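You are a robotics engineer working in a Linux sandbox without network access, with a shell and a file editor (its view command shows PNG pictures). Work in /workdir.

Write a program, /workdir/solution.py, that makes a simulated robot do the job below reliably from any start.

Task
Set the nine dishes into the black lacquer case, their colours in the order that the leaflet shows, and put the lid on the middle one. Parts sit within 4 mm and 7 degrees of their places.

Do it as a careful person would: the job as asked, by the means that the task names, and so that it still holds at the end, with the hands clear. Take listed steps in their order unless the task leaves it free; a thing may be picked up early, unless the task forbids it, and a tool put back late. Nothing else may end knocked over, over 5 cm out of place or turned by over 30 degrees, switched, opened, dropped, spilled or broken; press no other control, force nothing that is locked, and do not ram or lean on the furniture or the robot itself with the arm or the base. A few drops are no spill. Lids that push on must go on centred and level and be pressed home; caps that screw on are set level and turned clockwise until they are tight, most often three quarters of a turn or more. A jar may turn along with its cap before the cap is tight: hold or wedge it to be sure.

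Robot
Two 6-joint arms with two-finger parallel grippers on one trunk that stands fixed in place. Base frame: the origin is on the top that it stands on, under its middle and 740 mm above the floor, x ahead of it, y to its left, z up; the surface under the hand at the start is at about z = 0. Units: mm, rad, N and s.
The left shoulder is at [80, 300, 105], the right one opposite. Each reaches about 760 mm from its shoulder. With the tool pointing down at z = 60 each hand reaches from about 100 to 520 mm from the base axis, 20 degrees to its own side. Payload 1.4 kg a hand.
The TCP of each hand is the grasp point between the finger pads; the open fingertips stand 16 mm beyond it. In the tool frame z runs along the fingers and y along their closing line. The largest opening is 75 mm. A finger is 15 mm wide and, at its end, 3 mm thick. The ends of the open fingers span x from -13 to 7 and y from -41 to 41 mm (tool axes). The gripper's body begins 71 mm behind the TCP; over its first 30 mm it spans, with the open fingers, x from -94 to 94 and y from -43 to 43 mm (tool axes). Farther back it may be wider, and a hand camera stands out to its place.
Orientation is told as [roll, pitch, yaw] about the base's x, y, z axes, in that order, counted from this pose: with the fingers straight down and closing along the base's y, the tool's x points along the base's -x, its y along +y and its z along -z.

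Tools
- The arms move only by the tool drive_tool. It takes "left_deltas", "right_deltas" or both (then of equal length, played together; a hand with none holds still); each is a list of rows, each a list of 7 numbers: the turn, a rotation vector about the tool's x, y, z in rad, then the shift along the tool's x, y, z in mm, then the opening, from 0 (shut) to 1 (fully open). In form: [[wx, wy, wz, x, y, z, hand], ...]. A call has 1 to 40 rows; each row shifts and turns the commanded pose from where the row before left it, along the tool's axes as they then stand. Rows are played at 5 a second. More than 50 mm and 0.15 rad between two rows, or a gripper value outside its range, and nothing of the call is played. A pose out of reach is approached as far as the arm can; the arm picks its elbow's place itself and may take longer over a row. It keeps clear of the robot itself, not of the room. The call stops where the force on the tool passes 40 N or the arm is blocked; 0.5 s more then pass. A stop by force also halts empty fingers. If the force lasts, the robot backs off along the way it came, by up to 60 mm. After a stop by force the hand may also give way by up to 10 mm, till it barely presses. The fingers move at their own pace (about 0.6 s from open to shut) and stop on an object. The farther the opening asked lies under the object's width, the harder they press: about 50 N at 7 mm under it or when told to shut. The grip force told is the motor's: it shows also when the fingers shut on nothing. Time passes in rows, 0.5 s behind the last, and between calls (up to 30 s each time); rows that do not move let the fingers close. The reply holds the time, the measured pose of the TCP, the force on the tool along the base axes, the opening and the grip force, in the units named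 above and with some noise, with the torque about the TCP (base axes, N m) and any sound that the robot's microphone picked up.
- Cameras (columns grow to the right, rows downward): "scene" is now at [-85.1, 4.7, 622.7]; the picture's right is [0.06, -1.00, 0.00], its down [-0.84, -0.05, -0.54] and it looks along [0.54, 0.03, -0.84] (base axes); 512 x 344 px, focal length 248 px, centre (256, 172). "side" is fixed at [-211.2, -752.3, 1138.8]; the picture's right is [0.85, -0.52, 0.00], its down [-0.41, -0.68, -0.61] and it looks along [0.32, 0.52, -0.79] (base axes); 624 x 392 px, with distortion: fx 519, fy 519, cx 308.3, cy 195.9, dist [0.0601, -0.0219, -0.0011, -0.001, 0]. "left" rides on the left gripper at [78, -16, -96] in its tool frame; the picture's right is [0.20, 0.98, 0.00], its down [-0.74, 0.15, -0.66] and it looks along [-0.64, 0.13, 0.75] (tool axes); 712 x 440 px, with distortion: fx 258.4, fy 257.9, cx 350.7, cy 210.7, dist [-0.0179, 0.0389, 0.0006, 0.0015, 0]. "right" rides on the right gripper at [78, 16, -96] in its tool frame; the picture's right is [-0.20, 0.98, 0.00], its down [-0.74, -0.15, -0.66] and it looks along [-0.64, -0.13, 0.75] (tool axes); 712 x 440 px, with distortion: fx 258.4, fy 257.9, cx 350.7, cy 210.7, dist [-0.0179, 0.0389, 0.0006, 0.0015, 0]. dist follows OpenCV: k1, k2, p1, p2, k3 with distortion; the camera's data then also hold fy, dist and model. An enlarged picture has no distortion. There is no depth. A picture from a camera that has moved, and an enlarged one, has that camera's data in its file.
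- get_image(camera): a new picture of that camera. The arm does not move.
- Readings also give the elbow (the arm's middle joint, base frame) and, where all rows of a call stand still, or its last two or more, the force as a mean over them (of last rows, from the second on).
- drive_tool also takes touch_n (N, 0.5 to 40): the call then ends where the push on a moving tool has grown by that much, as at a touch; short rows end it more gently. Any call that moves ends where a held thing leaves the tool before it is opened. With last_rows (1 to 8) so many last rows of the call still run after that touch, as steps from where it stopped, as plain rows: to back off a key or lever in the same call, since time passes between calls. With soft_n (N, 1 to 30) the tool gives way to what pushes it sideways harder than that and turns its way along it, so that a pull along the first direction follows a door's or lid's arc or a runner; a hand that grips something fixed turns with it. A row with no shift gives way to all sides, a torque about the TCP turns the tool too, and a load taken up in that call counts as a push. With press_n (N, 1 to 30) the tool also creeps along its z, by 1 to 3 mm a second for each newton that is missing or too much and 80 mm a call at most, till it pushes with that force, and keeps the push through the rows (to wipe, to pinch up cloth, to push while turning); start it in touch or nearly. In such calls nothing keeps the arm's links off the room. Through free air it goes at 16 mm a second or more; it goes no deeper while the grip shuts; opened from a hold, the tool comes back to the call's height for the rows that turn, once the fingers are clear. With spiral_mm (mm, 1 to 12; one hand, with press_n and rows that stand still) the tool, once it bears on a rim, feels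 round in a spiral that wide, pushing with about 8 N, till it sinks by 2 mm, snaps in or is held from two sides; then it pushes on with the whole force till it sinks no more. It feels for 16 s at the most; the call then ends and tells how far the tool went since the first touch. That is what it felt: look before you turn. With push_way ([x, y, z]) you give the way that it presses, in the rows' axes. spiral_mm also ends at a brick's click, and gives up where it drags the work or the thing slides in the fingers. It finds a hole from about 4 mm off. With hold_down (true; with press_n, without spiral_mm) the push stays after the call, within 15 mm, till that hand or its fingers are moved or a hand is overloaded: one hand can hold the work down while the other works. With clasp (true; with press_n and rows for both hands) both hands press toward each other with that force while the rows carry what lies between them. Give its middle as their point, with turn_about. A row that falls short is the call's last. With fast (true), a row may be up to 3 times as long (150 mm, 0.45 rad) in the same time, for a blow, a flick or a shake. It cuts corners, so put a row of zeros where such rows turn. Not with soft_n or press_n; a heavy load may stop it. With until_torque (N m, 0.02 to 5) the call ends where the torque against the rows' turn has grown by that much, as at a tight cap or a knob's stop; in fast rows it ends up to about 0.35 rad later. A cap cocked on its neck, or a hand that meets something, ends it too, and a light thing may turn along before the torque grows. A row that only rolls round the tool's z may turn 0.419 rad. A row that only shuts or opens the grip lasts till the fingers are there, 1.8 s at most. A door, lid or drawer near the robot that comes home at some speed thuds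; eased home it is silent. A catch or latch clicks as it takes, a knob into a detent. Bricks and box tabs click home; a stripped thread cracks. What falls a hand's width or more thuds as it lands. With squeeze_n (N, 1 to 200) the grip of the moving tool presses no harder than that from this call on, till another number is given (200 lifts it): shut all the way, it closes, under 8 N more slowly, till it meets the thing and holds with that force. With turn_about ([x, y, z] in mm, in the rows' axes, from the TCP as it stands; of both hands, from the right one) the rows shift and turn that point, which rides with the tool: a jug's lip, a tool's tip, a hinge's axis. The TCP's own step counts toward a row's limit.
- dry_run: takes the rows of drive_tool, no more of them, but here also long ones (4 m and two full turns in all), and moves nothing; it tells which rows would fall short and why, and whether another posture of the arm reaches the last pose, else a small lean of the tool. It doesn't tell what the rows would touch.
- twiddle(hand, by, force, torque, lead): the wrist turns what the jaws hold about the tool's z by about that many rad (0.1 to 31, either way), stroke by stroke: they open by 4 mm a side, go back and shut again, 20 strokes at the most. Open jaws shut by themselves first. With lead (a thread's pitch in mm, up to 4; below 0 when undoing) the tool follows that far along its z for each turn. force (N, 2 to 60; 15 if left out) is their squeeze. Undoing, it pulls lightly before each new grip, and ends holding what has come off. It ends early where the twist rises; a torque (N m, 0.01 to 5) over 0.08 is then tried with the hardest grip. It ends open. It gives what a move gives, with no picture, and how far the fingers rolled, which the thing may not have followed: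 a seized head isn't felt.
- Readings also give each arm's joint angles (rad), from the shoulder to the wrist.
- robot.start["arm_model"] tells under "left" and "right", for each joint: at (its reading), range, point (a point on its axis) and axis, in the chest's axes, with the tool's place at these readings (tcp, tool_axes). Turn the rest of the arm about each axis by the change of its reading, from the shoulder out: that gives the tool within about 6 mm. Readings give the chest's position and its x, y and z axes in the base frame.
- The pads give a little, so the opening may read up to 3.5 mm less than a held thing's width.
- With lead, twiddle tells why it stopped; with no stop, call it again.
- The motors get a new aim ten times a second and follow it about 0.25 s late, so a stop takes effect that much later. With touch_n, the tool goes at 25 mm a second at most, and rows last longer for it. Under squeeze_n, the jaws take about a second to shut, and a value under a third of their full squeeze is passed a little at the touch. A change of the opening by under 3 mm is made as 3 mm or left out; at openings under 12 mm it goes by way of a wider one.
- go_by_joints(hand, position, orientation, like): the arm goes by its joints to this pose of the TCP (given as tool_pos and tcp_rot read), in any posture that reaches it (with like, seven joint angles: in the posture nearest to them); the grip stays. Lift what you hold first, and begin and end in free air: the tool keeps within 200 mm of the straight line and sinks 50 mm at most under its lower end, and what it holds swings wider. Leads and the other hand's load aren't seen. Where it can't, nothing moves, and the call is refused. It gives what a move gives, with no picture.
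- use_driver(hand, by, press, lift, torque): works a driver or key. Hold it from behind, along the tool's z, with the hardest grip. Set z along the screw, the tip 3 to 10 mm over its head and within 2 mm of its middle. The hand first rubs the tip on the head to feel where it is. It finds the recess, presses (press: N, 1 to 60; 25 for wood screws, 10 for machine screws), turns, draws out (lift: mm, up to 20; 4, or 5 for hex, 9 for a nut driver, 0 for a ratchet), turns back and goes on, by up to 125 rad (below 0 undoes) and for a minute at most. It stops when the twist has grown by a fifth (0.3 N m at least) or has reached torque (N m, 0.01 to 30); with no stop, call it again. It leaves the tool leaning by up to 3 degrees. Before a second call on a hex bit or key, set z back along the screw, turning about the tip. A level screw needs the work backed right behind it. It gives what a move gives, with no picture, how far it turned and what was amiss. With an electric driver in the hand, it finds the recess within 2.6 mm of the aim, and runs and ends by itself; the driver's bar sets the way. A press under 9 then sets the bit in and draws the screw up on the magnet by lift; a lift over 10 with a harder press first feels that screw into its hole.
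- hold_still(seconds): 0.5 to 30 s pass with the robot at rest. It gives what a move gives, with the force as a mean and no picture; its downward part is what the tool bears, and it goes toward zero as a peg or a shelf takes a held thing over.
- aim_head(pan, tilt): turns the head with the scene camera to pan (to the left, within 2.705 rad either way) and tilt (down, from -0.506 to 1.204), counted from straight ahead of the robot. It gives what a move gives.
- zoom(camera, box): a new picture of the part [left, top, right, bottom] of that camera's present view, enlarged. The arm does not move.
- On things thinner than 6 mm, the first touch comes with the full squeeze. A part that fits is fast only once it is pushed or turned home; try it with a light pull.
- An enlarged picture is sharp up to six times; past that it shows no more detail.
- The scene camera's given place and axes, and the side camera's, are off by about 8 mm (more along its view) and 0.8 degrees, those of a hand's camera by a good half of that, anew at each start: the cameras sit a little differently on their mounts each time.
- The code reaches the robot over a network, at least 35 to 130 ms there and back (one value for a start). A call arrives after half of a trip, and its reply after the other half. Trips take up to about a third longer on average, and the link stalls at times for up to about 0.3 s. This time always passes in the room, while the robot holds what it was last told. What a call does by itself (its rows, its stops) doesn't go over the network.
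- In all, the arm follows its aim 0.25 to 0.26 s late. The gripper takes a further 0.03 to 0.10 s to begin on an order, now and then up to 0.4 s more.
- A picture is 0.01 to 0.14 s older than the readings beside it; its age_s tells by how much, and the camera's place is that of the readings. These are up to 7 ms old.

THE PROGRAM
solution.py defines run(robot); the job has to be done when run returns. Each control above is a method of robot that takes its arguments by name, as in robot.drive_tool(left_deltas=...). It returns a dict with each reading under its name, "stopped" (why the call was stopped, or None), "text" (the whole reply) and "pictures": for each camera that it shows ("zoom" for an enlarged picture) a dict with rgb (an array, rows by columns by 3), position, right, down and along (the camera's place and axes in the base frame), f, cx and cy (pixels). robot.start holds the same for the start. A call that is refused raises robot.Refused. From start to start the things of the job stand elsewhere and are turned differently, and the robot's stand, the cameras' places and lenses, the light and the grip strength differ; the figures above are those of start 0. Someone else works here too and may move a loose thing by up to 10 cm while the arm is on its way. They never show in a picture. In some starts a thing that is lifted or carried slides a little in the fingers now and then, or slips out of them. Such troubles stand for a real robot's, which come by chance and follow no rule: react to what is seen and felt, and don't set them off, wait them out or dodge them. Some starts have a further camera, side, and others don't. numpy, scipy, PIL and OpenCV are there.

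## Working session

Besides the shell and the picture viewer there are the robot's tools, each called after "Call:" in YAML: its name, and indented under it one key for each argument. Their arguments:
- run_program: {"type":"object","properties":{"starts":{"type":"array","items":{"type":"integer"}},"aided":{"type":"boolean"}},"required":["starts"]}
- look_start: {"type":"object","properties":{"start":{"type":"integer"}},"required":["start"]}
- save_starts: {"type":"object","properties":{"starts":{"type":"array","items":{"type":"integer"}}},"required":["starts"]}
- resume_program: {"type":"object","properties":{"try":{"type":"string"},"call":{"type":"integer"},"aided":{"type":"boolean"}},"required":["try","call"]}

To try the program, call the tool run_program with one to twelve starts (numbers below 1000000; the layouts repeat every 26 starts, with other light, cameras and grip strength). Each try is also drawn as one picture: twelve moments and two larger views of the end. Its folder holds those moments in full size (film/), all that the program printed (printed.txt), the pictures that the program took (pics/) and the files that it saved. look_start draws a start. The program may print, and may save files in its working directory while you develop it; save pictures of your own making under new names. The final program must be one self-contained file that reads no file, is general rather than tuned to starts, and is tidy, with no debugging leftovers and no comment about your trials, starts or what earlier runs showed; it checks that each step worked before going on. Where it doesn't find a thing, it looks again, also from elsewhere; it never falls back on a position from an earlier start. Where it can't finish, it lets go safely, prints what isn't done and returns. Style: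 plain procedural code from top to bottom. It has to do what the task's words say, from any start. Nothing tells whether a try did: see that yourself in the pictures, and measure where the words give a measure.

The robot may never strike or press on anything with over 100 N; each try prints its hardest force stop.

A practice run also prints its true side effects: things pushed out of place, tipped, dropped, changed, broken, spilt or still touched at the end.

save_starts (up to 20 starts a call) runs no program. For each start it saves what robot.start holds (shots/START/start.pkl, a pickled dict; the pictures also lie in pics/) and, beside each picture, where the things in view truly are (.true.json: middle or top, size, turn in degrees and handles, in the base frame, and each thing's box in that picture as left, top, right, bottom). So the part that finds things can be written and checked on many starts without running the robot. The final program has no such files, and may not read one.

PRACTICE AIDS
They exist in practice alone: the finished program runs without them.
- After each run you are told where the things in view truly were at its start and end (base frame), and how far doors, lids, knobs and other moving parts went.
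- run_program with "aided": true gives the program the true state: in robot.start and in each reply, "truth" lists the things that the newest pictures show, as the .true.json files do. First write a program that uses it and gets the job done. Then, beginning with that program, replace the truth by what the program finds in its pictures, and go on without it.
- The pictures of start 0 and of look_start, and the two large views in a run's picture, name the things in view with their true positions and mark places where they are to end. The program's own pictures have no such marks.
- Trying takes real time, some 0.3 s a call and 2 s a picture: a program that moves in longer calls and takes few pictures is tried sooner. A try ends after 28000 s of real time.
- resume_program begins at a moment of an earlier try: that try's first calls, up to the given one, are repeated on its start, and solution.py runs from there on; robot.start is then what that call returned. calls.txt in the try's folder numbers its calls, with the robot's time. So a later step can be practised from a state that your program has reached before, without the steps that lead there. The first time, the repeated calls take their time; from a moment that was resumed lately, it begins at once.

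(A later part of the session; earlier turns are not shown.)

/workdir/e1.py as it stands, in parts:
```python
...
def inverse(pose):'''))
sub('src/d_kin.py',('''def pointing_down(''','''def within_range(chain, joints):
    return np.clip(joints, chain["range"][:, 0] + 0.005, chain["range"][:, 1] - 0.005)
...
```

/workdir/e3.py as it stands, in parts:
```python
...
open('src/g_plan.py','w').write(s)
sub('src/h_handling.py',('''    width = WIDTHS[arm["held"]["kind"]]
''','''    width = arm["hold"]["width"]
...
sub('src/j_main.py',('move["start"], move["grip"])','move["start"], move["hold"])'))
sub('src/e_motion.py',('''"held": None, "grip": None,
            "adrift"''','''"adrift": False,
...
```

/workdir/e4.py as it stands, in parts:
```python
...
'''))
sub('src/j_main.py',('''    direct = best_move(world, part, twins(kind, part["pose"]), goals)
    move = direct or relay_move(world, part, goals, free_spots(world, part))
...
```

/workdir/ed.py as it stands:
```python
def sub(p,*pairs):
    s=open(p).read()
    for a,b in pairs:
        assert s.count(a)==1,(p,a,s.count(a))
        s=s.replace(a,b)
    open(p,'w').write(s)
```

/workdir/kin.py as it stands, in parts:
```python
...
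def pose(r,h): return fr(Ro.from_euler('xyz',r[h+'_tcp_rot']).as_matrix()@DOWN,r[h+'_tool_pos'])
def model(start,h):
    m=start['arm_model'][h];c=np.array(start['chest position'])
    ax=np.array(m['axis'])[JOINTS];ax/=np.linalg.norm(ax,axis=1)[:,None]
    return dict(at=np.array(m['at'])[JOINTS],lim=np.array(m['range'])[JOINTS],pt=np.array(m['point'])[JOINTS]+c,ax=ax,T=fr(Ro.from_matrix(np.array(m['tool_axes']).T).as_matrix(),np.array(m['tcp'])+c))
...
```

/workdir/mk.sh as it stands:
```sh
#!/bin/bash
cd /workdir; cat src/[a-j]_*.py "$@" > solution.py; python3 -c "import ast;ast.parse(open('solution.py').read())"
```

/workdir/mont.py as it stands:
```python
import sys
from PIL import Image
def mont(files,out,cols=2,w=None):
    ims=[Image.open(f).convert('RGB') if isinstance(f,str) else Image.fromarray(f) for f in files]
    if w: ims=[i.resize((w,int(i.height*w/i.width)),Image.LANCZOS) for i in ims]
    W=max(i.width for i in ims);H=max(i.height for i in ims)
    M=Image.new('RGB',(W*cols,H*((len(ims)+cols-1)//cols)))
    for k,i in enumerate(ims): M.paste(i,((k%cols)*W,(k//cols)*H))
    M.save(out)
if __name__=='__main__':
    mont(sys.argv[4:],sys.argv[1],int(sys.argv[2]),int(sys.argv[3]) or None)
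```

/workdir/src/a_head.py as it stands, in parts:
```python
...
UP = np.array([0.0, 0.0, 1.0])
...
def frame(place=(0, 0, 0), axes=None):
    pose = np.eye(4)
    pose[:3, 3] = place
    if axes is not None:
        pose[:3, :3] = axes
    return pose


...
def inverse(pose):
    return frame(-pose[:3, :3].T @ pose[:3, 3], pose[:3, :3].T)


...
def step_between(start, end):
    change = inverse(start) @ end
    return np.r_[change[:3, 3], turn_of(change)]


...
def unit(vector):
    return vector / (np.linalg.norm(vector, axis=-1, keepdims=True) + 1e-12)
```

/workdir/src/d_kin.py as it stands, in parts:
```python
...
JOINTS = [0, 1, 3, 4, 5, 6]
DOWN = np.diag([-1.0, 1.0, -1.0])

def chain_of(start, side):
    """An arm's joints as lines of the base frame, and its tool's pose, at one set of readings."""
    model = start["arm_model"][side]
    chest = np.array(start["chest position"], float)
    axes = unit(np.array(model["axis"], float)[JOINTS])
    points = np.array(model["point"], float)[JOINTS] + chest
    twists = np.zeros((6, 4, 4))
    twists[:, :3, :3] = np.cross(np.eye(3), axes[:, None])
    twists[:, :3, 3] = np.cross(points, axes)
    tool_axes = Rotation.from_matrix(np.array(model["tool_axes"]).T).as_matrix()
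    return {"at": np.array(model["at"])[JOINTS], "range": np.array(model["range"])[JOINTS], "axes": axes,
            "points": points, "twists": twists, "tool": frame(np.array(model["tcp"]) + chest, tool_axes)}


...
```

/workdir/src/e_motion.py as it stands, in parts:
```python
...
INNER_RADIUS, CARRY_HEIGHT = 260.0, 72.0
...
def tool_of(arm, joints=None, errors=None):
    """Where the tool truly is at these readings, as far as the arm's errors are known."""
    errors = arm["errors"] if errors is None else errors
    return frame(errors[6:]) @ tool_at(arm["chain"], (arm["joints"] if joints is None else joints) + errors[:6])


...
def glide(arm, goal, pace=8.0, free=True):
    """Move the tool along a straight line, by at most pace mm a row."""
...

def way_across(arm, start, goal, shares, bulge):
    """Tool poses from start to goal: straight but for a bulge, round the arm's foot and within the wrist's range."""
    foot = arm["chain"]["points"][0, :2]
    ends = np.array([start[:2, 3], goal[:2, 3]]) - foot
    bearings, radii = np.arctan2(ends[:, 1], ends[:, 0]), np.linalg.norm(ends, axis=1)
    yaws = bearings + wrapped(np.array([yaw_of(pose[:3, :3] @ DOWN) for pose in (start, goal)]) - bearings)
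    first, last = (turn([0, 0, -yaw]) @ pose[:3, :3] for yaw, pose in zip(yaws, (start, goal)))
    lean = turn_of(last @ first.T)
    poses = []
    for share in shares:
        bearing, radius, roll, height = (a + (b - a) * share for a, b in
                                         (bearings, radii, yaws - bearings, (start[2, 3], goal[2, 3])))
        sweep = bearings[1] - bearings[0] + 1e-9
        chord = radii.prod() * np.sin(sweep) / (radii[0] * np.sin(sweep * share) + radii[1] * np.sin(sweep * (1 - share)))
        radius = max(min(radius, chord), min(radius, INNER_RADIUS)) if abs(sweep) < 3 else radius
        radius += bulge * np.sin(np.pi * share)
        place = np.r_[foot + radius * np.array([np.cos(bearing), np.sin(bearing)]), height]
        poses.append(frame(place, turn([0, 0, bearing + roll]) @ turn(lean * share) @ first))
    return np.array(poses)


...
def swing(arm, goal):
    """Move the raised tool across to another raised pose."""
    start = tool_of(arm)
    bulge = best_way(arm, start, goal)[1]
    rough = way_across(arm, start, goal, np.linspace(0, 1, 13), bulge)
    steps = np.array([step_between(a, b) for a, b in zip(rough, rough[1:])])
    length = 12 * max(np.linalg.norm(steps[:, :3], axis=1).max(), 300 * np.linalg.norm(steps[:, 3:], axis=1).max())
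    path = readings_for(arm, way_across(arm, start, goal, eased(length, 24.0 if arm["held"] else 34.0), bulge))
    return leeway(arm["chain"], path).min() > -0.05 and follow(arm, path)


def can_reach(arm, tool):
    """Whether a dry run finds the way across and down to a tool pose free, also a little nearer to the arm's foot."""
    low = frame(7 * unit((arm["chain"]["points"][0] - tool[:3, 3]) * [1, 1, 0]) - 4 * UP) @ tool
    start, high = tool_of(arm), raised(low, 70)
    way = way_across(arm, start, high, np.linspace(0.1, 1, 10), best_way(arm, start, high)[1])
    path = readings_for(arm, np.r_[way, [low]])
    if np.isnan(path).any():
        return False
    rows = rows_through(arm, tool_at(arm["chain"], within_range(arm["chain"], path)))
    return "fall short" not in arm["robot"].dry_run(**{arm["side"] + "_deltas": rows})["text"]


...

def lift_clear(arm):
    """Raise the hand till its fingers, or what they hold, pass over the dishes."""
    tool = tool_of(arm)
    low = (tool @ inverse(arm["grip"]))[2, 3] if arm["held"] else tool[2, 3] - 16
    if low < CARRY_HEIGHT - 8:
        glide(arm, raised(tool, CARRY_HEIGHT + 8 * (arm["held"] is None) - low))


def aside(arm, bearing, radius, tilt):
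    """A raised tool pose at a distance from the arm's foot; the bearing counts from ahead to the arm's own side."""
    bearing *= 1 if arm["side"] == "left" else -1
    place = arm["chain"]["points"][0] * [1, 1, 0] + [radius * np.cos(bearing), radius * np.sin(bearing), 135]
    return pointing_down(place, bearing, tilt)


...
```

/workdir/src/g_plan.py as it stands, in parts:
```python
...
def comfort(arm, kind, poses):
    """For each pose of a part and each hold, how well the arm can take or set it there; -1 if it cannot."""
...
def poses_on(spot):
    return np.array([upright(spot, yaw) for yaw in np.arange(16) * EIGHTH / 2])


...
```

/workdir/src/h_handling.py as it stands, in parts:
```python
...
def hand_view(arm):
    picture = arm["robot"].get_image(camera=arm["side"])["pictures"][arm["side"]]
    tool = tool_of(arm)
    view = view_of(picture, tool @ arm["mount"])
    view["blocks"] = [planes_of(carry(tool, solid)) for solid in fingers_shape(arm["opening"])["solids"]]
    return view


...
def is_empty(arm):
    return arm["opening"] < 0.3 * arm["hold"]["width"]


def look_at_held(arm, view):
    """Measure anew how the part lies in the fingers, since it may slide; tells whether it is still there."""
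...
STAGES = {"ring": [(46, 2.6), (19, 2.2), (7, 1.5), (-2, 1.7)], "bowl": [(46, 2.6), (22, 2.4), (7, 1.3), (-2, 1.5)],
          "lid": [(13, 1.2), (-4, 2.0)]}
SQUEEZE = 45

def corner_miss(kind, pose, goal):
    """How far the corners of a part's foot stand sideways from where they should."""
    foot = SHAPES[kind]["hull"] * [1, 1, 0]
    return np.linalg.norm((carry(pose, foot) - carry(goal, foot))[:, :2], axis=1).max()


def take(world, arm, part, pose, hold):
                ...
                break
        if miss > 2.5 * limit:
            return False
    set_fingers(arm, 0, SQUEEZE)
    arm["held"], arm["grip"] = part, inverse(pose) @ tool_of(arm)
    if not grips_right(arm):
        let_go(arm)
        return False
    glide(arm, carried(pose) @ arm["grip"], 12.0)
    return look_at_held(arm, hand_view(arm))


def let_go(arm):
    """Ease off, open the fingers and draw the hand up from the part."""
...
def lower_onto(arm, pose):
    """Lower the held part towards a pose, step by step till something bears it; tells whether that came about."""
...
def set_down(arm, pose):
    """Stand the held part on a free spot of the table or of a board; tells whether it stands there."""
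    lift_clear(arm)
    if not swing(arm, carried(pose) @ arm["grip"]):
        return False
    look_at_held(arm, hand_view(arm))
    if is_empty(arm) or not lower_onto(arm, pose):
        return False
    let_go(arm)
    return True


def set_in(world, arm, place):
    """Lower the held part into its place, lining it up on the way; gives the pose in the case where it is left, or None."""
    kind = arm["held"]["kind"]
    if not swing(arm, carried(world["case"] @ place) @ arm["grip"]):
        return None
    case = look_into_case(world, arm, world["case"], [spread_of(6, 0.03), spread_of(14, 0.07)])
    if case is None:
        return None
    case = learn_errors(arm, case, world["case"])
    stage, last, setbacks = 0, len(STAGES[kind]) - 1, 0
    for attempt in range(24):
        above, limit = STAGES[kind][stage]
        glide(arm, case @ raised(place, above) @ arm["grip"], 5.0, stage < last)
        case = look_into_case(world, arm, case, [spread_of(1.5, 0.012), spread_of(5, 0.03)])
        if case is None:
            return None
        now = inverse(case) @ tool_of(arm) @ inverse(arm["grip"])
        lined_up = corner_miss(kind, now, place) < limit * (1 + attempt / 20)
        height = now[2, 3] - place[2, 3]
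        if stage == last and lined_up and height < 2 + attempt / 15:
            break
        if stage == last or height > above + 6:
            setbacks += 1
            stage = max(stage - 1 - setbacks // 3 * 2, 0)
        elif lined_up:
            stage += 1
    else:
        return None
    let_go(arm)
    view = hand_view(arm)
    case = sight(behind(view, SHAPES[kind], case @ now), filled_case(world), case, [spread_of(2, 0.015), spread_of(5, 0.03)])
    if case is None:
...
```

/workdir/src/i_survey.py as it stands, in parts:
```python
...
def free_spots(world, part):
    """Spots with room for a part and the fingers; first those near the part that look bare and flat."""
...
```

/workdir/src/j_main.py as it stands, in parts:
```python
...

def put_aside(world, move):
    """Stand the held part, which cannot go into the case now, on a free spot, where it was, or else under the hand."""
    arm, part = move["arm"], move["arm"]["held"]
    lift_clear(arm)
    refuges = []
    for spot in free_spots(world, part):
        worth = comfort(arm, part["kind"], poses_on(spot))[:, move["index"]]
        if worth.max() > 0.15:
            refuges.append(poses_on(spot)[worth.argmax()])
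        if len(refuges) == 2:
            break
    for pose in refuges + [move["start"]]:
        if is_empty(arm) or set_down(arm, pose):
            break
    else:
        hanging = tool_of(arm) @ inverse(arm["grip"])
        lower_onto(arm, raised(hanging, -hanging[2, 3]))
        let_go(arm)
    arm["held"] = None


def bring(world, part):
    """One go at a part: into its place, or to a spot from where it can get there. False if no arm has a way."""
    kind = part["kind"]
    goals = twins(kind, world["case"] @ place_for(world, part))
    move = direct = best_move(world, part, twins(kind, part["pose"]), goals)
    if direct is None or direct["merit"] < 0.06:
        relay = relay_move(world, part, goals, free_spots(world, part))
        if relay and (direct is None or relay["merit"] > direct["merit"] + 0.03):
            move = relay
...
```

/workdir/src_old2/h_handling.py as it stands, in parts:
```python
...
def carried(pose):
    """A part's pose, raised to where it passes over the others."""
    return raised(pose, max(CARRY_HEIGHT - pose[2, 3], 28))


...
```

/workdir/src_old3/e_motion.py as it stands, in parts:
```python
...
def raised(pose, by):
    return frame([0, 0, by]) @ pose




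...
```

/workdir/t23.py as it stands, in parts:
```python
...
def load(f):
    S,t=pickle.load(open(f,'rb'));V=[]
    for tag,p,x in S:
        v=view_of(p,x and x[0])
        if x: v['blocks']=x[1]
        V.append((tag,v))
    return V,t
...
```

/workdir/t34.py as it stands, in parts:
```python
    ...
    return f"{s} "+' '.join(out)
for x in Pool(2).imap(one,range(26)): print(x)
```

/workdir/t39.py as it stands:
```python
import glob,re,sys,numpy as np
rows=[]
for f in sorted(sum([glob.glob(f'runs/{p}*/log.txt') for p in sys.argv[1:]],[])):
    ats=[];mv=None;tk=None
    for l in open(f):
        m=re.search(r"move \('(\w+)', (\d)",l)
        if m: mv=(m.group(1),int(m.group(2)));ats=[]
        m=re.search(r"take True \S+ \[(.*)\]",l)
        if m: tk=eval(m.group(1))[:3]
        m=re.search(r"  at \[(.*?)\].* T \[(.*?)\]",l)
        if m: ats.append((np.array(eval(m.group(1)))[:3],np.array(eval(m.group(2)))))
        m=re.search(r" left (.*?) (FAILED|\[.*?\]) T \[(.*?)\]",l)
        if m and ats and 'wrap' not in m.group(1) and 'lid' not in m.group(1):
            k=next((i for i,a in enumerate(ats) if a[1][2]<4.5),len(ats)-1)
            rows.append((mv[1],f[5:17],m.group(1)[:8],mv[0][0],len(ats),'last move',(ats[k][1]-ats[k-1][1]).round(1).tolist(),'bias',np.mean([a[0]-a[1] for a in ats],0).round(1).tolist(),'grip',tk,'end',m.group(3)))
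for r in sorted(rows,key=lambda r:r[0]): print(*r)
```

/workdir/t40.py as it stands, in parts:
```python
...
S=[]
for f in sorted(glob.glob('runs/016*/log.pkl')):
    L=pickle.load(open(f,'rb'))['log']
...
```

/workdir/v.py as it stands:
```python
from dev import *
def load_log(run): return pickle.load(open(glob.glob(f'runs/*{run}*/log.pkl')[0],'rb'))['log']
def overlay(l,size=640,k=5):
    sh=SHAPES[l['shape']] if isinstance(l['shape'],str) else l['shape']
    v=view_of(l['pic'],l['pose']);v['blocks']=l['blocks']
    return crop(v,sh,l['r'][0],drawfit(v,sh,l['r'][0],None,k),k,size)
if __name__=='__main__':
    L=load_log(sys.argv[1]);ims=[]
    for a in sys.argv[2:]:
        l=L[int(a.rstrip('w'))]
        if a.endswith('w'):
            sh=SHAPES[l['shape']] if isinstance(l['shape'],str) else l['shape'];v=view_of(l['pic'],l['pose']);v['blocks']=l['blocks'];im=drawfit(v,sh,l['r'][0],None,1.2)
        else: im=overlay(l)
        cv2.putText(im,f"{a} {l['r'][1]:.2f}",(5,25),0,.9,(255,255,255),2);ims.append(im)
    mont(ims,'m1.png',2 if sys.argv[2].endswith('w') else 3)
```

```bash
cd /workdir && sed -i "s#runs/016\*#runs/018*#" t40.py && python3 t40.py | grep ring; python3 t39.py 018 | grep -E "start131" | cut -c1-170; sed -n '/find carrot/,/left carrot/p' runs/018_start131/log.txt | cut -c1-140 | head -30; python3 v.py 018_start131 369 370 393 394 429 430
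```

```text
ring start124 54 [ 0.07 -0.15  0.21] [0.72 0.46 0.56]
ring start131 108 [-1.04 -0.31  0.84] [1.23 0.83 1.36]
ring start137 62 [-0.25 -0.02  0.38] [0.43 0.43 0.44]
ring start146 33 [-0.42 -0.35  0.41] [0.95 0.38 0.55]
ring start148 63 [-0.11 -0.17  0.48] [0.99 0.53 1.  ]
ring start151 65 [ 0.11 -0.45  0.61] [0.78 0.6  0.81]
1 018_start131 carrot d r 19 last move [0.1, -1.0, -3.0] bias [1.5, -1.7, 1.9] grip (-0.2, -0.09, 1.06) end -1.9, 0.7, 0.0
2 018_start131 beef dis r 5 last move [-2.8, -0.2, -14.0] bias [-0.7, -0.7, -0.5] grip (0.33, 0.13, 1.02) end 0.2, -0.4, 0.0
2 018_start131 egg whit r 25 last move [1.0, 0.1, -5.0] bias [-1.0, 0.3, 0.2] grip (-1.09, 0.12, 1.87) end 1.2, -1.1, 8.0
2 018_start131 radish d l 16 last move [-0.7, -0.8, -6.0] bias [0.6, -0.8, 1.4] grip (-0.14, -0.1, 0.75) end -0.5, 0.2, 0.0
4 018_start131 cucumber l 7 last move [0.0, 0.0, -8.0] bias [0.3, -1.7, -1.3] grip (1.18, 0.01, 0.73) end 0.0, 2.4, 0.0
4 018_start131 egg whit r 5 last move [0.0, 0.0, -8.0] bias [-0.1, 0.5, -0.0] grip (1.14, 0.16, 0.88) end 0.2, -0.2, 0.0
5 018_start131 pepper d l 7 last move [0.0, 0.0, -5.0] bias [0.4, 0.2, 1.1] grip (0.08, 0.01, 1.2) end 0.2, -0.4, 0.0
5 018_start131 mushroom r 18 last move [0.9, 1.0, -10.0] bias [2.5, 0.5, 1.8] grip (2.2, 0.05, -0.02) end -1.9, 0.7, 0.0
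6 018_start131 egg yolk l 6 last move [-1.0, -0.1, -9.0] bias [-0.2, -0.8, -0.1] grip (1.08, -0.17, 1.75) end 0.0, 1.8, 0.0
21 L88 find carrot dish True [179.82, -264.49, 7.0] [-0.0, -0.0, -1.0]
21 L88   dry REJECT right [175.23, -261.66, 40.65] 33.52 right hand would fall short: row 11 (row 11: the arm would meet the robot's body; s
21 L88  move ('right', 19, 0.07)
44 L89   tint True 0.12
54 L94  take True 2.1 [-0.2, -0.09, 1.06, 0.67, 1.97, -0.12]
64 L97    at [8.7, 4.2, 60.6, -0.8, -2.5, -0.4] 9.9 q 0.91 0.72 T [6.8, 5.3, 60.0] tilt 3 yaw 0
66 L100    at [1.9, -0.4, 42.9, 0.2, -0.8, 0.2] 2.1 q 0.9 0.72 T [1.2, -0.1, 42.0] tilt 1 yaw 0
69 L103    at [-1.1, -2.0, 19.8, -0.5, -0.2, -0.0] 2.3 q 0.88 0.72 T [-1.8, -1.3, 19.0] tilt 1 yaw 0
71 L106    at [-1.3, 0.3, 6.9, 0.7, 0.4, -0.5] 1.7 q 0.89 0.73 T [-2.0, 1.7, 6.0] tilt 0 yaw 0
72 L109    at [-0.3, -1.6, 5.0, -0.5, 0.6, 0.4] 1.9 q 0.87 0.75 T [-1.9, 0.7, 3.0] tilt 1 yaw 1
73 L112    at [-0.4, -0.5, 6.5, -0.4, 0.3, -0.2] 0.9 q 0.87 0.74 T [-2.0, 1.7, 4.0] tilt 1 yaw 0
75 L115    at [-1.0, 0.0, 5.0, 0.4, 0.5, -0.1] 1.1 q 0.88 0.71 T [-3.0, 1.6, 3.0] tilt 0 yaw 0
76 L118    at [0.7, -0.7, 7.0, -0.2, -0.2, 0.4] 1.3 q 0.87 0.73 T [-1.0, 1.8, 5.0] tilt 1 yaw 1
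78 L121    at [-1.2, 0.0, 5.3, 0.0, 0.4, 0.3] 1.4 q 0.88 0.72 T [-3.0, 1.6, 3.0] tilt 0 yaw 1
79 L124    at [-0.6, -0.2, 6.9, -0.5, -0.1, 0.3] 0.8 q 0.88 0.72 T [-2.0, 1.7, 5.0] tilt 0 yaw 1
80 L127    at [-0.6, -0.4, 4.7, 0.2, 1.7, 0.5] 0.9 q 0.87 0.7 T [-2.0, 1.7, 2.0] tilt 3 yaw 1
84 L130    at [-0.6, 0.5, 43.1, -1.5, 0.1, 0.3] 0.9 q 0.91 0.64 T [-2.0, 2.7, 41.0] tilt 1 yaw 0
86 L133    at [1.1, -1.4, 18.2, -0.8, 0.4, 0.3] 2.0 q 0.87 0.61 T [0.2, -0.2, 16.0] tilt 1 yaw 0
88 L136    at [-0.7, -0.6, 7.9, -0.3, 0.3, 0.1] 1.0 q 0.87 0.6 T [-1.9, 0.7, 6.0] tilt 1 yaw 0
90 L139    at [0.2, -0.4, 4.5, 1.1, 1.3, 0.1] 0.5 q 0.88 0.63 T [-2.0, 1.7, 2.0] tilt 3 yaw 0
94 L142    at [-2.7, -1.0, 44.6, -0.7, 0.0, 0.4] 3.0 q 0.91 0.64 T [-4.9, 0.5, 43.0] tilt 1 yaw 0
96 L145    at [-1.3, -0.5, 20.5, 0.7, 1.1, -0.2] 1.5 q 0.88 0.63 T [-3.0, 1.6, 18.0] tilt 1 yaw 0
98 L148    at [0.5, -2.0, 5.1, -0.1, -0.3, -0.1] 2.1 q 0.86 0.64 T [-1.8, -0.3, 3.0] tilt 0 yaw 0
100 L151    at [-0.2, -1.5, 2.4, 0.2, -0.3, -0.1] 1.6 q 0.87 0.65 T [-1.9, 0.7, 0.0] tilt 0 yaw 0
104 L153  left carrot dish [-0.5, -0.8, 2.0, -0.0, -0.2, -0.1] T [-1.9, 0.7, 0.0] tilt 0 yaw 0
```

View /workdir/m1.png

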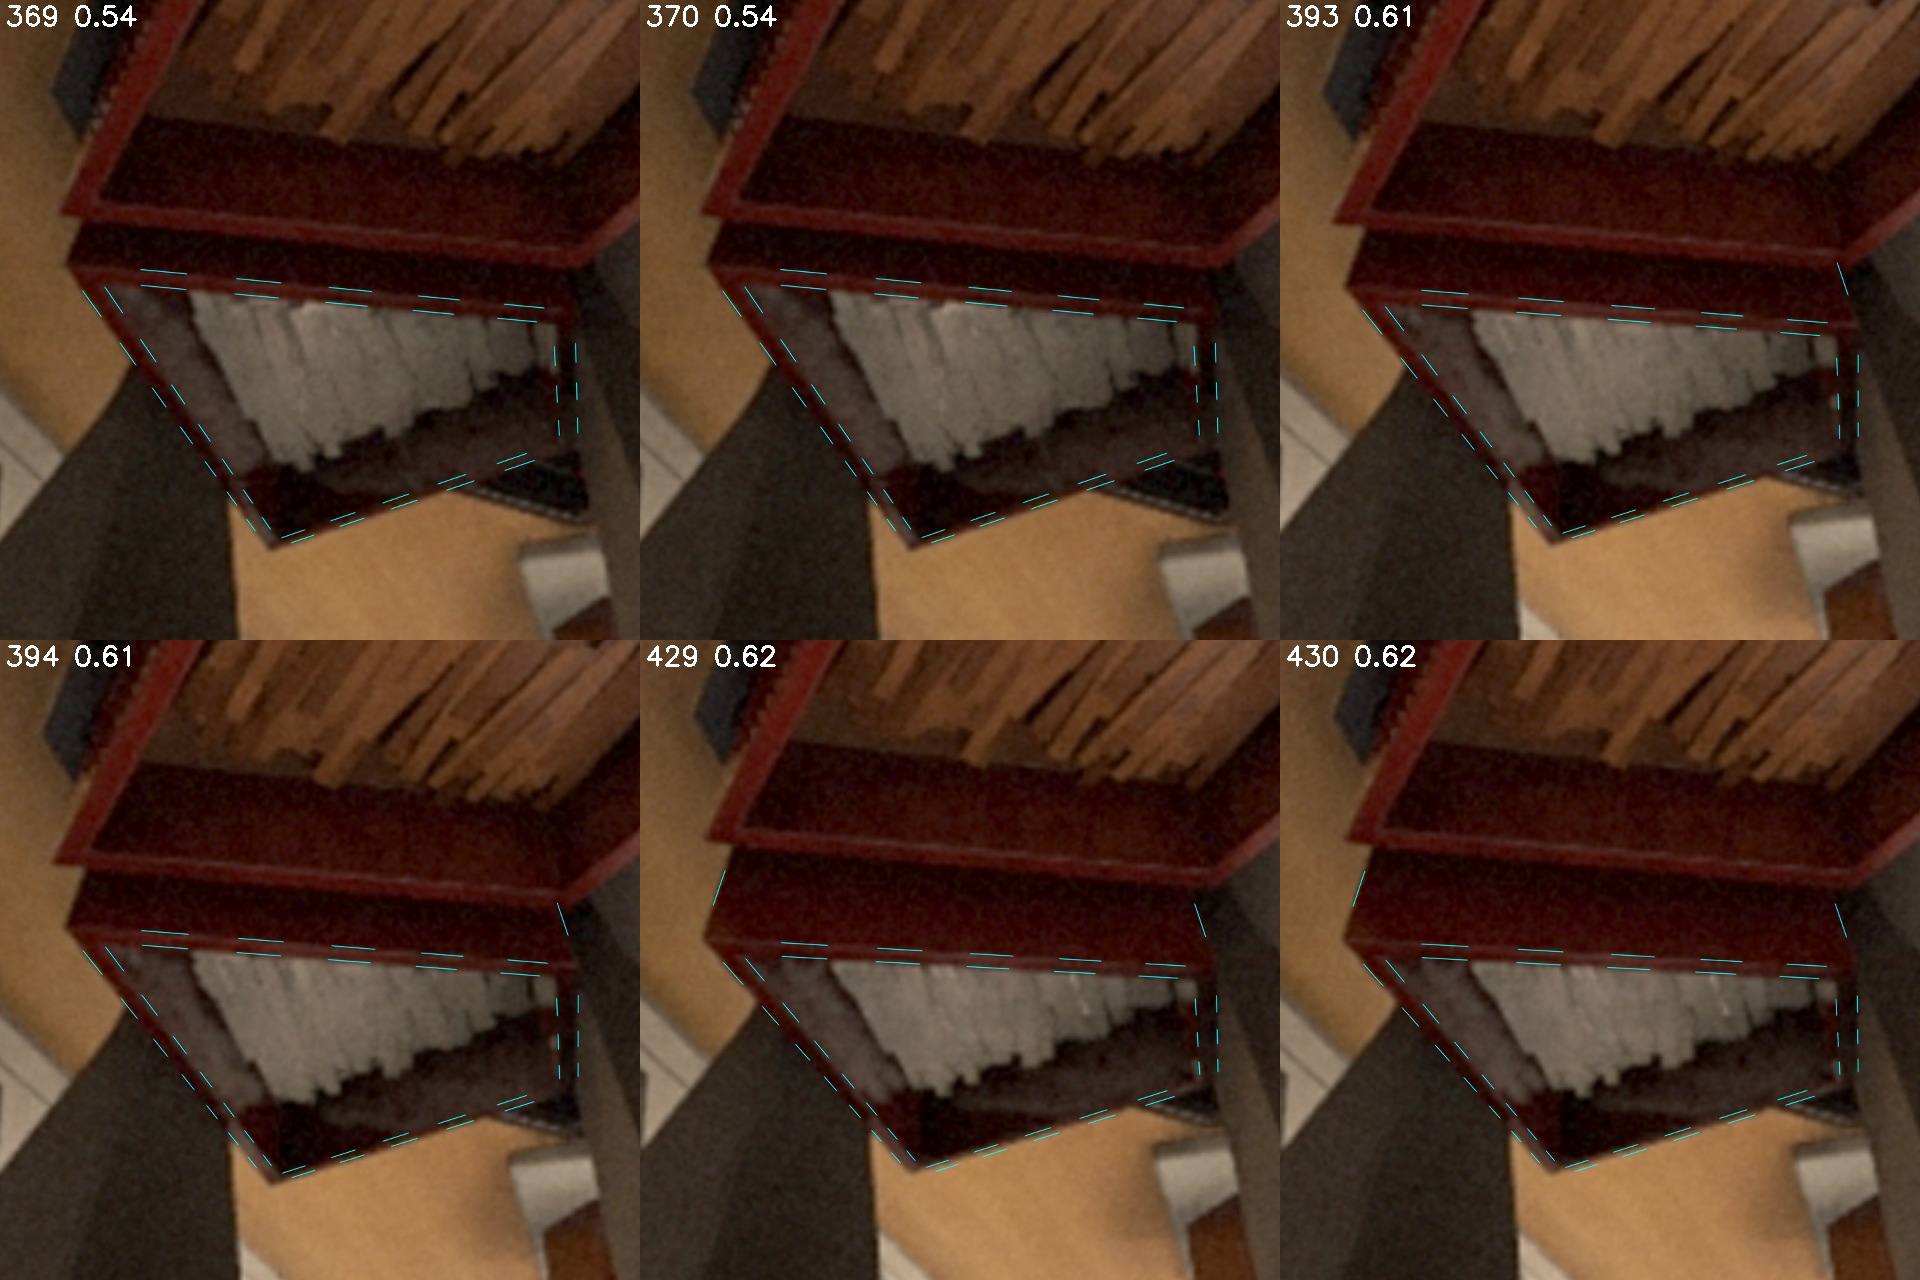

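```bash
cd /workdir && cat > t45.py <<'E'
from dev import *
run=sys.argv[1];L=pickle.load(open(glob.glob(f'runs/*{run}*/log.pkl')[0],'rb'))['log']
for spec in sys.argv[2:]:
    a,b=map(int,spec.split('-'));g0=None
    for i in range(a,b):
        l=L[i]
        if abs(l['spread'][1]-.7)<1e-6:
            g=inverse(l['r'][0])@l['pose']
            if g0 is None: g0=g
            d=step_between(np.eye(4),g@inverse(g0));c=L[i-1]
            print(i,(d*[1,1,1,57,57,57]).round(1),'z',(inverse(c['r'][0])@l['r'][0])[2,3].round(1)-6)
    print()
E
python3 t45.py 018_start131 354-431 92-153; sed -n '/find radish/,/left radish/p' runs/018_start148/log.txt | cut -c1-140 | head -40;  sed -n '/find mush/,/left mush/p' runs/018_start151/log.txt | cut -c1-140 | tail -19
```

```text
354 [-0.  0. -0. -0.  0. -0.] z 58.8
357 [-0.6  0.1 -4.1 -0.5 -2.7 -0.5] z 68.5
360 [-0.1 -0.  -4.4 -0.3 -2.9 -0.3] z 43.5
363 [ 0.3 -0.2 -4.6 -0.3 -3.1 -0.3] z 20.0
366 [ 0.7 -0.2 -4.8 -0.2 -3.2 -0.2] z 7.6
369 [ 0.6 -0.2 -4.8 -0.3 -3.2 -0.3] z 3.4000000000000004
372 [ 0.7 -0.3 -4.8 -0.3 -3.2 -0.3] z 6.9
375 [ 0.8 -0.3 -4.8 -0.4 -3.2 -0.3] z 3.5
378 [ 0.9 -0.3 -4.9 -0.4 -3.2 -0.3] z 8.8
381 [ 0.9 -0.3 -4.9 -0.4 -3.3 -0.4] z 3.3000000000000007
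384 [ 0.5 -0.2 -4.7 -0.2 -3.2 -0.3] z 41.3
387 [ 0.9 -0.2 -7.  -0.2 -5.2 -0.3] z 22.7
390 [ 1.4 -0.4 -7.2 -0.2 -5.4 -0.3] z 6.300000000000001
393 [ 1.7 -0.5 -7.4 -0.3 -5.4 -0.2] z 6.4
396 [ 0.8 -0.  -7.1  0.3 -5.  -0.4] z 43.1
399 [ 1.3 -0.3 -7.2 -0.2 -5.4 -0.3] z 17.3
402 [ 1.5 -0.4 -7.3 -0.2 -5.4 -0.2] z 8.7
405 [ 1.4 -0.4 -7.2 -0.2 -5.4 -0.2] z 6.300000000000001
408 [ 0.6 -0.  -7.   0.1 -5.1 -0.4] z 42.4
411 [ 1.2 -0.2 -7.2 -0.  -5.3 -0.2] z 15.0
414 [ 1.5 -0.4 -7.3 -0.2 -5.4 -0.3] z 6.4
417 [ 1.7 -0.4 -7.4 -0.2 -5.4 -0.2] z 6.5
420 [ 0.7 -0.1 -7.3  0.4 -4.8 -0.6] z 44.0
423 [ 0.4 -0.3 -7.4  0.1 -4.5 -0.9] z 21.1
426 [ 0.4 -0.3 -7.4  0.1 -4.5 -0.9] z 8.6
429 [ 0.5 -0.2 -9.4  0.  -6.2 -1. ] z 8.2

92 [ 0. -0.  0.  0. -0.  0.] z 57.3
95 [ 0.1 -0.1  0.3  0.4  0.3 -0.3] z 60.599999999999994
98 [-0.2 -0.1  0.3 -0.2  0.4 -0.3] z 42.9
101 [-0.2 -0.1  0.2 -0.1  0.5 -0.3] z 19.8
104 [-0.5  0.1 -0.2 -0.9  0.1  0.1] z 6.9
107 [-0.8  0.6  3.3 -0.5 -0.6 -0.2] z 5.0
110 [-0.7  0.7  3.6 -0.2 -0.6 -0.1] z 6.5
113 [-0.8  0.7  3.3 -0.4 -0.8 -0.1] z 5.0
116 [-0.7  0.7  3.3 -0.3 -0.9 -0.2] z 7.0
119 [-0.7  0.7  3.  -0.4 -1.  -0.1] z 5.300000000000001
122 [-0.6  0.7  3.2 -0.  -1.  -0.2] z 6.9
125 [-0.1  0.7  2.2 -0.6 -2.6 -0.5] z 4.699999999999999
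128 [ 0.6  0.7  3.4  1.  -2.5 -0.8] z 43.1
131 [ 1.   0.7  3.7  1.4 -3.  -1. ] z 18.2
134 [ 1.3  0.7  3.9  1.5 -3.1 -1. ] z 7.9
137 [ 1.2  0.9  3.5  0.3 -4.4 -1. ] z 4.5
140 [ 1.6  0.8  3.7  1.1 -4.5 -1.2] z 44.6
143 [ 1.7  1.   3.5 -0.  -5.2 -1. ] z 20.5
146 [ 1.7  1.   3.5  0.  -5.2 -0.9] z 5.1
149 [ 1.5  0.9  3.3 -0.2 -5.  -0.9] z 2.4000000000000004

661 L549 find radish dish True [429.8, 424.36, 7.0] [-0.0, 2.0, 0.0]
661 L549  move ('left', 4, 0.25)
671 L550   tint True 0.13
683 L556  take True 56.8 [-3.68, 0.04, -3.35, 0.21, -0.4, -0.04]
696 L559    at [-1.3, -1.7, 69.6, -0.5, -0.2, -0.1] 2.2 q 0.94 0.76 T [0.4, -0.3, 66.0] tilt 0 yaw 0
699 L562    at [-0.8, -2.5, 45.0, -0.3, 0.1, -0.1] 2.8 q 0.91 0.73 T [1.1, -1.0, 42.0] tilt 0 yaw 0
700 L565    at [-0.7, 0.2, 45.0, 0.1, 0.2, -0.2] 0.9 q 0.9 0.72 T [1.0, 1.8, 42.0] tilt 1 yaw 0
703 L568    at [2.4, 1.1, 15.5, 0.4, -0.4, -0.1] 2.7 q 0.87 0.69 T [3.1, 1.2, 16.0] tilt 1 yaw 0
704 L571    at [0.6, 1.7, 18.9, 0.3, -0.3, -0.1] 1.8 q 0.86 0.68 T [1.0, 1.8, 19.0] tilt 0 yaw 0
706 L574    at [0.9, -1.4, 7.2, 0.5, -0.2, 0.8] 2.3 q 0.88 0.7 T [0.4, -1.7, 7.0] tilt 0 yaw 1
708 L577    at [-1.6, 1.0, 6.9, 0.1, -0.1, -0.3] 2.2 q 0.84 0.69 T [-1.1, 1.0, 7.0] tilt 0 yaw 0
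709 L580    at [-1.0, -1.3, 7.7, -0.1, 0.4, 0.5] 1.9 q 0.86 0.71 T [-1.7, -1.1, 8.0] tilt 0 yaw 0
710 L583    at [0.2, -0.1, 3.0, 0.4, -2.5, 0.5] 0.7 q 0.86 0.67 T [-0.3, -1.1, 0.0] tilt 0 yaw 0
712 L586    at [1.0, -0.3, 4.0, -0.1, 1.1, -0.3] 1.2 q 0.88 0.68 T [0.4, -0.3, 4.0] tilt 2 yaw -1
714 L589    at [0.9, 0.7, 3.3, 0.2, -1.0, -0.4] 1.3 q 0.86 0.66 T [-0.4, 0.3, 1.0] tilt 1 yaw -1
715 L592    at [-0.1, 1.1, 4.4, 0.0, 1.0, 0.1] 1.2 q 0.88 0.67 T [-1.1, 1.0, 4.0] tilt 2 yaw 0
716 L595    at [-0.1, 1.5, 3.5, 0.7, -1.4, 0.8] 2.1 q 0.91 0.69 T [-1.1, 1.0, 1.0] tilt 1 yaw 0
720 L598    at [-2.3, 0.0, 45.4, -0.8, 2.6, -0.5] 2.7 q 0.91 0.71 T [-1.1, 1.0, 43.0] tilt 3 yaw 0
723 L601    at [-0.5, -0.3, 16.6, 0.1, 0.5, -0.2] 0.8 q 0.87 0.68 T [0.4, -0.3, 17.0] tilt 1 yaw 0
724 L604    at [0.4, -0.4, 6.7, 0.4, 0.1, 0.4] 0.8 q 0.89 0.71 T [-1.1, -0.4, 7.0] tilt 0 yaw 0
726 L607    at [0.9, -0.5, 2.8, -0.0, -2.5, 0.4] 1.3 q 0.85 0.68 T [-0.3, -1.1, 0.0] tilt 0 yaw 0
731 L609  left radish dish [-1.5, 0.3, 1.4, 1.7, -3.3, 0.3] T [-0.3, -1.1, 0.0] tilt 0 yaw 0
745 L636 find radish dish True [280.77, 123.44, 7.43] [1.0, -1.0, 1.0]
745 L636  move ('left', 3, 0.3)
760 L637   tint True 0.13
769 L641  take True 56.4 [1.0, -0.01, 1.39, -0.28, 0.32, 0.18]
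770 L644    at [-0.8, -0.1, 66.4, 0.3, 0.6, -0.1] 0.8 q 0.94 0.63 T [0.4, -0.3, 67.0] tilt 0 yaw 0
772 L647    at [0.1, -1.0, 45.5, -0.2, 0.1, -0.1] 1.1 q 0.93 0.59 T [1.8, -0.3, 46.0] tilt 0 yaw 0
775 L650    at [-0.2, 0.0, 18.3, 0.2, 0.2, -0.2] 0.3 q 0.93 0.56 T [1.0, 0.4, 18.0] tilt 0 yaw 0
777 L653    at [0.4, -0.8, 5.7, -0.3, -0.1, 0.3] 1.2 q 0.91 0.53 T [1.8, -0.3, 6.0] tilt 1 yaw 1
778 L656    at [-0.1, -0.3, 0.1, -0.1, 0.1, 0.2] 0.5 q 0.89 0.5 T [1.0, 0.4, 0.0] tilt 1 yaw 1
784 L658  left radish dish [0.6, -0.0, 0.4, 0.3, -0.1, 0.1] T [1.0, 0.4, 0.0] tilt 0 yaw 1
774 L567  take True 56.4 [0.11, 0.04, -0.77, 0.14, -0.19, -0.04]
782 L570    at [6.2, 1.3, 68.6, -0.4, 1.2, -0.5] 6.7 q 0.93 0.69 T [6.3, -0.1, 67.0] tilt 1 yaw 0
784 L573    at [0.8, -1.1, 44.1, -0.5, 0.0, 0.3] 1.5 q 0.95 0.75 T [1.1, -1.5, 44.0] tilt 0 yaw 1
787 L576    at [2.9, -0.4, 17.8, 0.2, 0.2, 0.1] 3.0 q 0.92 0.77 T [3.2, -0.7, 17.0] tilt 1 yaw 1
788 L579    at [3.1, -1.2, 14.8, -0.1, -0.4, -0.1] 3.4 q 0.91 0.77 T [3.1, -1.7, 14.0] tilt 1 yaw 0
790 L582    at [1.7, -1.4, 15.5, -0.2, -0.6, -0.0] 2.2 q 0.91 0.75 T [1.1, -1.5, 15.0] tilt 1 yaw 0
791 L585    at [3.1, -0.8, 5.2, -0.1, -0.3, 0.2] 3.3 q 0.89 0.77 T [3.1, -1.7, 4.0] tilt 1 yaw 0
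793 L588    at [1.5, -0.6, 4.8, -0.1, -0.2, 0.1] 1.7 q 0.9 0.76 T [1.1, -1.5, 4.0] tilt 1 yaw 0
794 L591    at [2.2, -0.2, 0.6, 0.4, -0.3, 0.1] 2.3 q 0.89 0.71 T [1.1, -1.5, 1.0] tilt 1 yaw 0
796 L594    at [1.8, 0.7, 3.5, -0.1, 0.5, -0.7] 2.3 q 0.88 0.79 T [1.1, -1.5, 2.0] tilt 1 yaw 0
797 L597    at [0.9, 0.5, 6.0, -0.1, -0.9, 0.4] 1.3 q 0.9 0.77 T [0.2, -0.4, 5.0] tilt 1 yaw 1
799 L600    at [-1.5, 0.7, 3.1, -0.0, 1.5, -0.2] 1.8 q 0.87 0.76 T [-1.9, -1.2, 0.0] tilt 1 yaw 1
800 L603    at [-0.0, 0.9, 5.3, 0.4, -1.1, 0.3] 1.2 q 0.91 0.76 T [-0.8, -0.3, 4.0] tilt 2 yaw 1
802 L606    at [-2.5, 0.4, 2.5, 0.4, 1.8, -0.5] 2.8 q 0.87 0.74 T [-1.9, -1.2, 1.0] tilt 1 yaw 1
806 L609    at [0.2, 1.5, 47.1, 0.6, -0.1, -0.4] 1.8 q 0.95 0.75 T [0.3, 0.6, 46.0] tilt 2 yaw 1
809 L612    at [0.3, -1.5, 20.0, -0.1, -1.1, 0.8] 2.1 q 0.93 0.78 T [0.0, -2.4, 19.0] tilt 2 yaw 1
810 L615    at [-0.1, -0.7, 5.8, -0.4, -0.2, 0.2] 0.9 q 0.9 0.76 T [0.1, -1.4, 4.0] tilt 1 yaw 1
812 L618    at [1.9, -0.1, 0.4, 0.3, -0.4, 0.0] 1.9 q 0.88 0.7 T [1.1, -1.5, 0.0] tilt 1 yaw 0
817 L620  left mushroom dish [1.9, -0.4, 0.7, 0.4, -0.6, -0.4] T [1.2, -0.5, 0.0] tilt 0 yaw 0
```

```bash
cd /workdir && cat > e5.py <<'E'
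from ed import sub
sub('src/d_kin.py',('''    """An arm's joints as lines of the base frame, and its tool's pose, at one set of readings."""
''','''    """An arm's joints as lines of the base frame, and its tool's pose, at one set of readings.

    The elbow's range is cut short so that the arm is never quite stretched.
    """
'''),
('''    return {"at": np.array(model["at"])[JOINTS], "range": np.array(model["range"])[JOINTS], "axes": axes,
            "points": points, "twists": twists, "tool": frame(np.array(model["tcp"]) + chest, tool_axes)}
''','''    at, ranges = np.array(model["at"])[JOINTS], np.array(model["range"])[JOINTS]
    upper_arm, forearm = unit(np.diff(points[1:4], axis=0))
    ranges[2, 0] = at[2] - np.arccos(upper_arm @ forearm) + LEAST_BEND
    return {"at": at, "range": ranges, "axes": axes, "points": points, "twists": twists,
            "tool": frame(np.array(model["tcp"]) + chest, tool_axes)}
'''),('DOWN = np','LEAST_BEND = 0.25\nDOWN = np'))
s=open('src/e_motion.py').read()
a=s.index('def lift_clear');b=s.index('def aside')
s=s[:a]+s[b:]
s=s.replace('def way_across(','''def towards_foot(arm, tool):
    return unit((arm["chain"]["points"][0] - tool[:3, 3]) * [1, 1, 0])


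def headroom(arm):
    """How far the fingers, or what they hold, are above the height at which they pass over the dishes."""
    tool = tool_of(arm)
    return ((tool @ inverse(arm["grip"]))[2, 3] if arm["held"] else tool[2, 3] - 24) - CARRY_HEIGHT


def lift_clear(arm):
    """Raise the hand to where it passes over the dishes; tells whether it is there. A stretched arm has to draw it in."""
    for share, inward in ((1, 0), (0.6, 0), (1, 12), (1, 30)):
        if headroom(arm) < -10:
            tool = tool_of(arm)
            glide(arm, frame(inward * towards_foot(arm, tool) - share * headroom(arm) * UP) @ tool, 10.0)
    return headroom(arm) >= -10


def way_across(''')
open('src/e_motion.py','w').write(s)
sub('src/e_motion.py',('''    """Move the raised tool across to another raised pose."""
''','''    """Raise the tool and move it across to another raised pose; tells whether it got there."""
    if not lift_clear(arm):
        return False
'''),('7 * unit((arm["chain"]["points"][0] - tool[:3, 3]) * [1, 1, 0]) - 4 * UP','7 * towards_foot(arm, tool) - 4 * UP'))
sub('src/h_handling.py',('''    glide(arm, carried(pose) @ arm["grip"], 12.0)
    return look_at_held(arm, hand_view(arm))
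''','''    return lift_clear(arm) and look_at_held(arm, hand_view(arm))
'''),('''    lift_clear(arm)
    if not swing(arm, carried(pose) @ arm["grip"]):''','''    if not swing(arm, carried(pose) @ arm["grip"]):'''),
('''    stage, last, setbacks = 0, len(STAGES[kind]) - 1, 0
''','''    stage, last, setbacks, side = 0, len(STAGES[kind]) - 1, 0, 0.0
'''),
('''        glide(arm, case @ raised(place, above) @ arm["grip"], 5.0, stage < last)
''','''        aim = place @ frame([side, 0, 0])
        glide(arm, case @ raised(aim, above) @ arm["grip"], 5.0, stage < last)
'''),
('''        lined_up = corner_miss(kind, now, place) < limit * (1 + attempt / 20)
        height = now[2, 3] - place[2, 3]
        if stage == last and lined_up and height < 2 + attempt / 15:
            break
        if stage == last or height > above + 6:
            setbacks += 1
''','''        lined_up = min(corner_miss(kind, now, pose) for pose in (aim, place)) < limit * (1 + attempt / 20)
        height = now[2, 3] - place[2, 3]
        if stage == last and lined_up and height < 2 + attempt / 15:
            break
        if stage == last or height > above + 6:
            if kind == "ring" and height > 2:
                side = -np.copysign(RIB_DODGE, step_between(place, now)[0])
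            setbacks += 1
'''),("SQUEEZE = 45","RIB_DODGE, SQUEEZE = 1.3, 45"),
('''    """Lower the held part into its place, lining it up on the way; gives the pose in the case where it is left, or None."""''',
'''    """Lower the held part into its place, lining it up on the way; gives the pose in the case where it is left, or None.

    A ring dish that comes down on a rib is raised and tried a little to the other side.
    """'''))
E
python3 e5.py && sed -i 's/^for x in Pool(2).imap(one,range(26))/for x in Pool(2).imap(one,[s for s in range(26) if s!=16])/' t34.py && python3 t34.py
```

```text
0 r1 l1 l2 r1 r1R(116,0s,[340.0, -425.0]) l1 r2 l1 l1 r1
1 r1<0.07>C32 l2 ln2 r1 r0<0.03> l1 r2 l1 l2 r1
2 r1 l1 l1<0.04>R(94,0s,[140.0, 175.0])C23 r2 r3<0.09> l1 r3 l1 l2 r2
3 r1 r3[19,0.25,-70] l1 r1C8 r1 l1C4 r2 l1 l1 r1
4 r1 l2 l1R(108,0s,[140.0, 75.0]) r1 r1R(144,0s,[367.0, -395.0]) l2 r2 l1 l2 r1
5 r1 l1 ln1<-0.01> r1 r1R(113,0s,[389.0, -329.0]) l1 r1R(182,0s,[312.0, -446.0]) l1 l1 r2
6 l2[19,0.31,-30] l1 l1 r1 r2 l1 rn3[20,0.25,30]C1 l1 l1 r2
7 r1 l1 ln1<0.05> r1R(96,0s,[298.0, -308.0]) r3 l1 r1R(170,0s,[327.0, -469.0]) l1 l1 r2
8 r1R(61,0s,[187.0, -162.0]) l1 l2 r1C6 r1 l1C33 r3 l1 l1 r1
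9 r1<0.04>R(88,0s,[140.0, -175.0]) l2 l3 r2 r3 l2 r3 l1 l2 r2
10 r1C8 l1 l2 r1 r2 l1 r1R(192,0s,[326.0, -469.0]) l1 l2 r2
11 r1 l1 l2 r2 r3 l1 r3<0.05> l1 l2 r2
12 r1 l1 l2 r2 r3 l1 rn3 l1 l1 r2
13 r1R(65,0s,[226.0, -191.0])C19 l1 l1R(78,0s,[233.0, 439.0]) r1 r2 l1 r3C8 l1 l1 r2
14 r1 l2 l2 r1 r3 l1 rn1<0.05>R(183,0s,[140.0, -175.0]) l1 l2 r2
15 r1 r2[20,0.29,-70] l1R(48,0s,[115.0, 75.0])C13 r1C3 r1 l1 r1C12 l1 l1 r1
17 r1[20,0.23,70] l1 l1R(76,0s,[140.0, 125.0]) r2 r3 l1 rn3 l1 l1 r2
18 r1R(66,0s,[242.0, -108.0]) l1 l2 r2 rn2 l1 rn3<0.08> l1 l1 r2
19 r1 l1 l1R(93,0s,[303.0, 432.0]) r2 r1R(127,0s,[376.0, -333.0]) l1 r3<0.06> l1 l1 r2
20 rw1<-0.01>C7 l2 lw1<0.04>R(75,0s,[115.0, 50.0]) r1 r2 l1C5 r2 l1 l2 r1
21 r1R(90,0s,[209.0, -191.0])C33 l1 l1R(97,0s,[165.0, 50.0]) r2 rn3<-0.03> l1R(145,0s,[271.0, 355.0]) r1R(189,0s,[115.0, -125.0]) l1 l1 r2
22 r1C3 l2 ln1R(103,0s,[140.0, 150.0]) r1 r1R(145,0s,[367.0, -345.0]) l1R(172,0s,[330.0, 320.0]) r3 l1 l2 r2
23 r1 l1 ln1<0.06> r1 rn1<-0.01> l1 r3 l1 l1 r1
24 r1R(65,0s,[251.0, -160.0]) l1 l1R(95,0s,[352.0, 465.0]) r1 r2 l1 r3 l1 l1 r2
25 r1 l1 l2 r1 r2 l1 r1R(174,0s,[265.0, -400.0])C26 l1 l1 r2
```

```bash
cd /workdir && cat > e6.py <<'E'
s=open('src/j_main.py').read()
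a=s.index('def put_aside');b=s.index('def bring')
s=s[:a]+'''def refuges(world, move):
    """Poses in which to stand the held part: on a near free spot, on one that is easier to reach, where it was."""
    arm, part = move["arm"], move["arm"]["held"]
    spots = free_spots(world, part)
    for least in (0.1, 0.195):
        for spot in spots:
            ease = comfort(arm, part["kind"], poses_on(spot))[:, move["index"]] - move["hold"]["worth"]
            if ease.max() > least:
                yield poses_on(spot)[ease.argmax()]
                break
    yield move["start"]


def put_aside(world, move):
    """Stand the held part, which cannot go into the case now, on the table; at worst right under the hand."""
    arm = move["arm"]
    if not is_empty(arm) and not any(set_down(arm, pose) or is_empty(arm) for pose in refuges(world, move)):
        hanging = tool_of(arm) @ inverse(arm["grip"])
        lower_onto(arm, raised(hanging, -hanging[2, 3]))
        let_go(arm)
    arm["held"] = None


'''+s[b:]
open('src/j_main.py','w').write(s)
E
python3 e6.py && ./mk.sh devlog2.py && rm -f runs/016*/log.pkl
```

```text
(no output)
```

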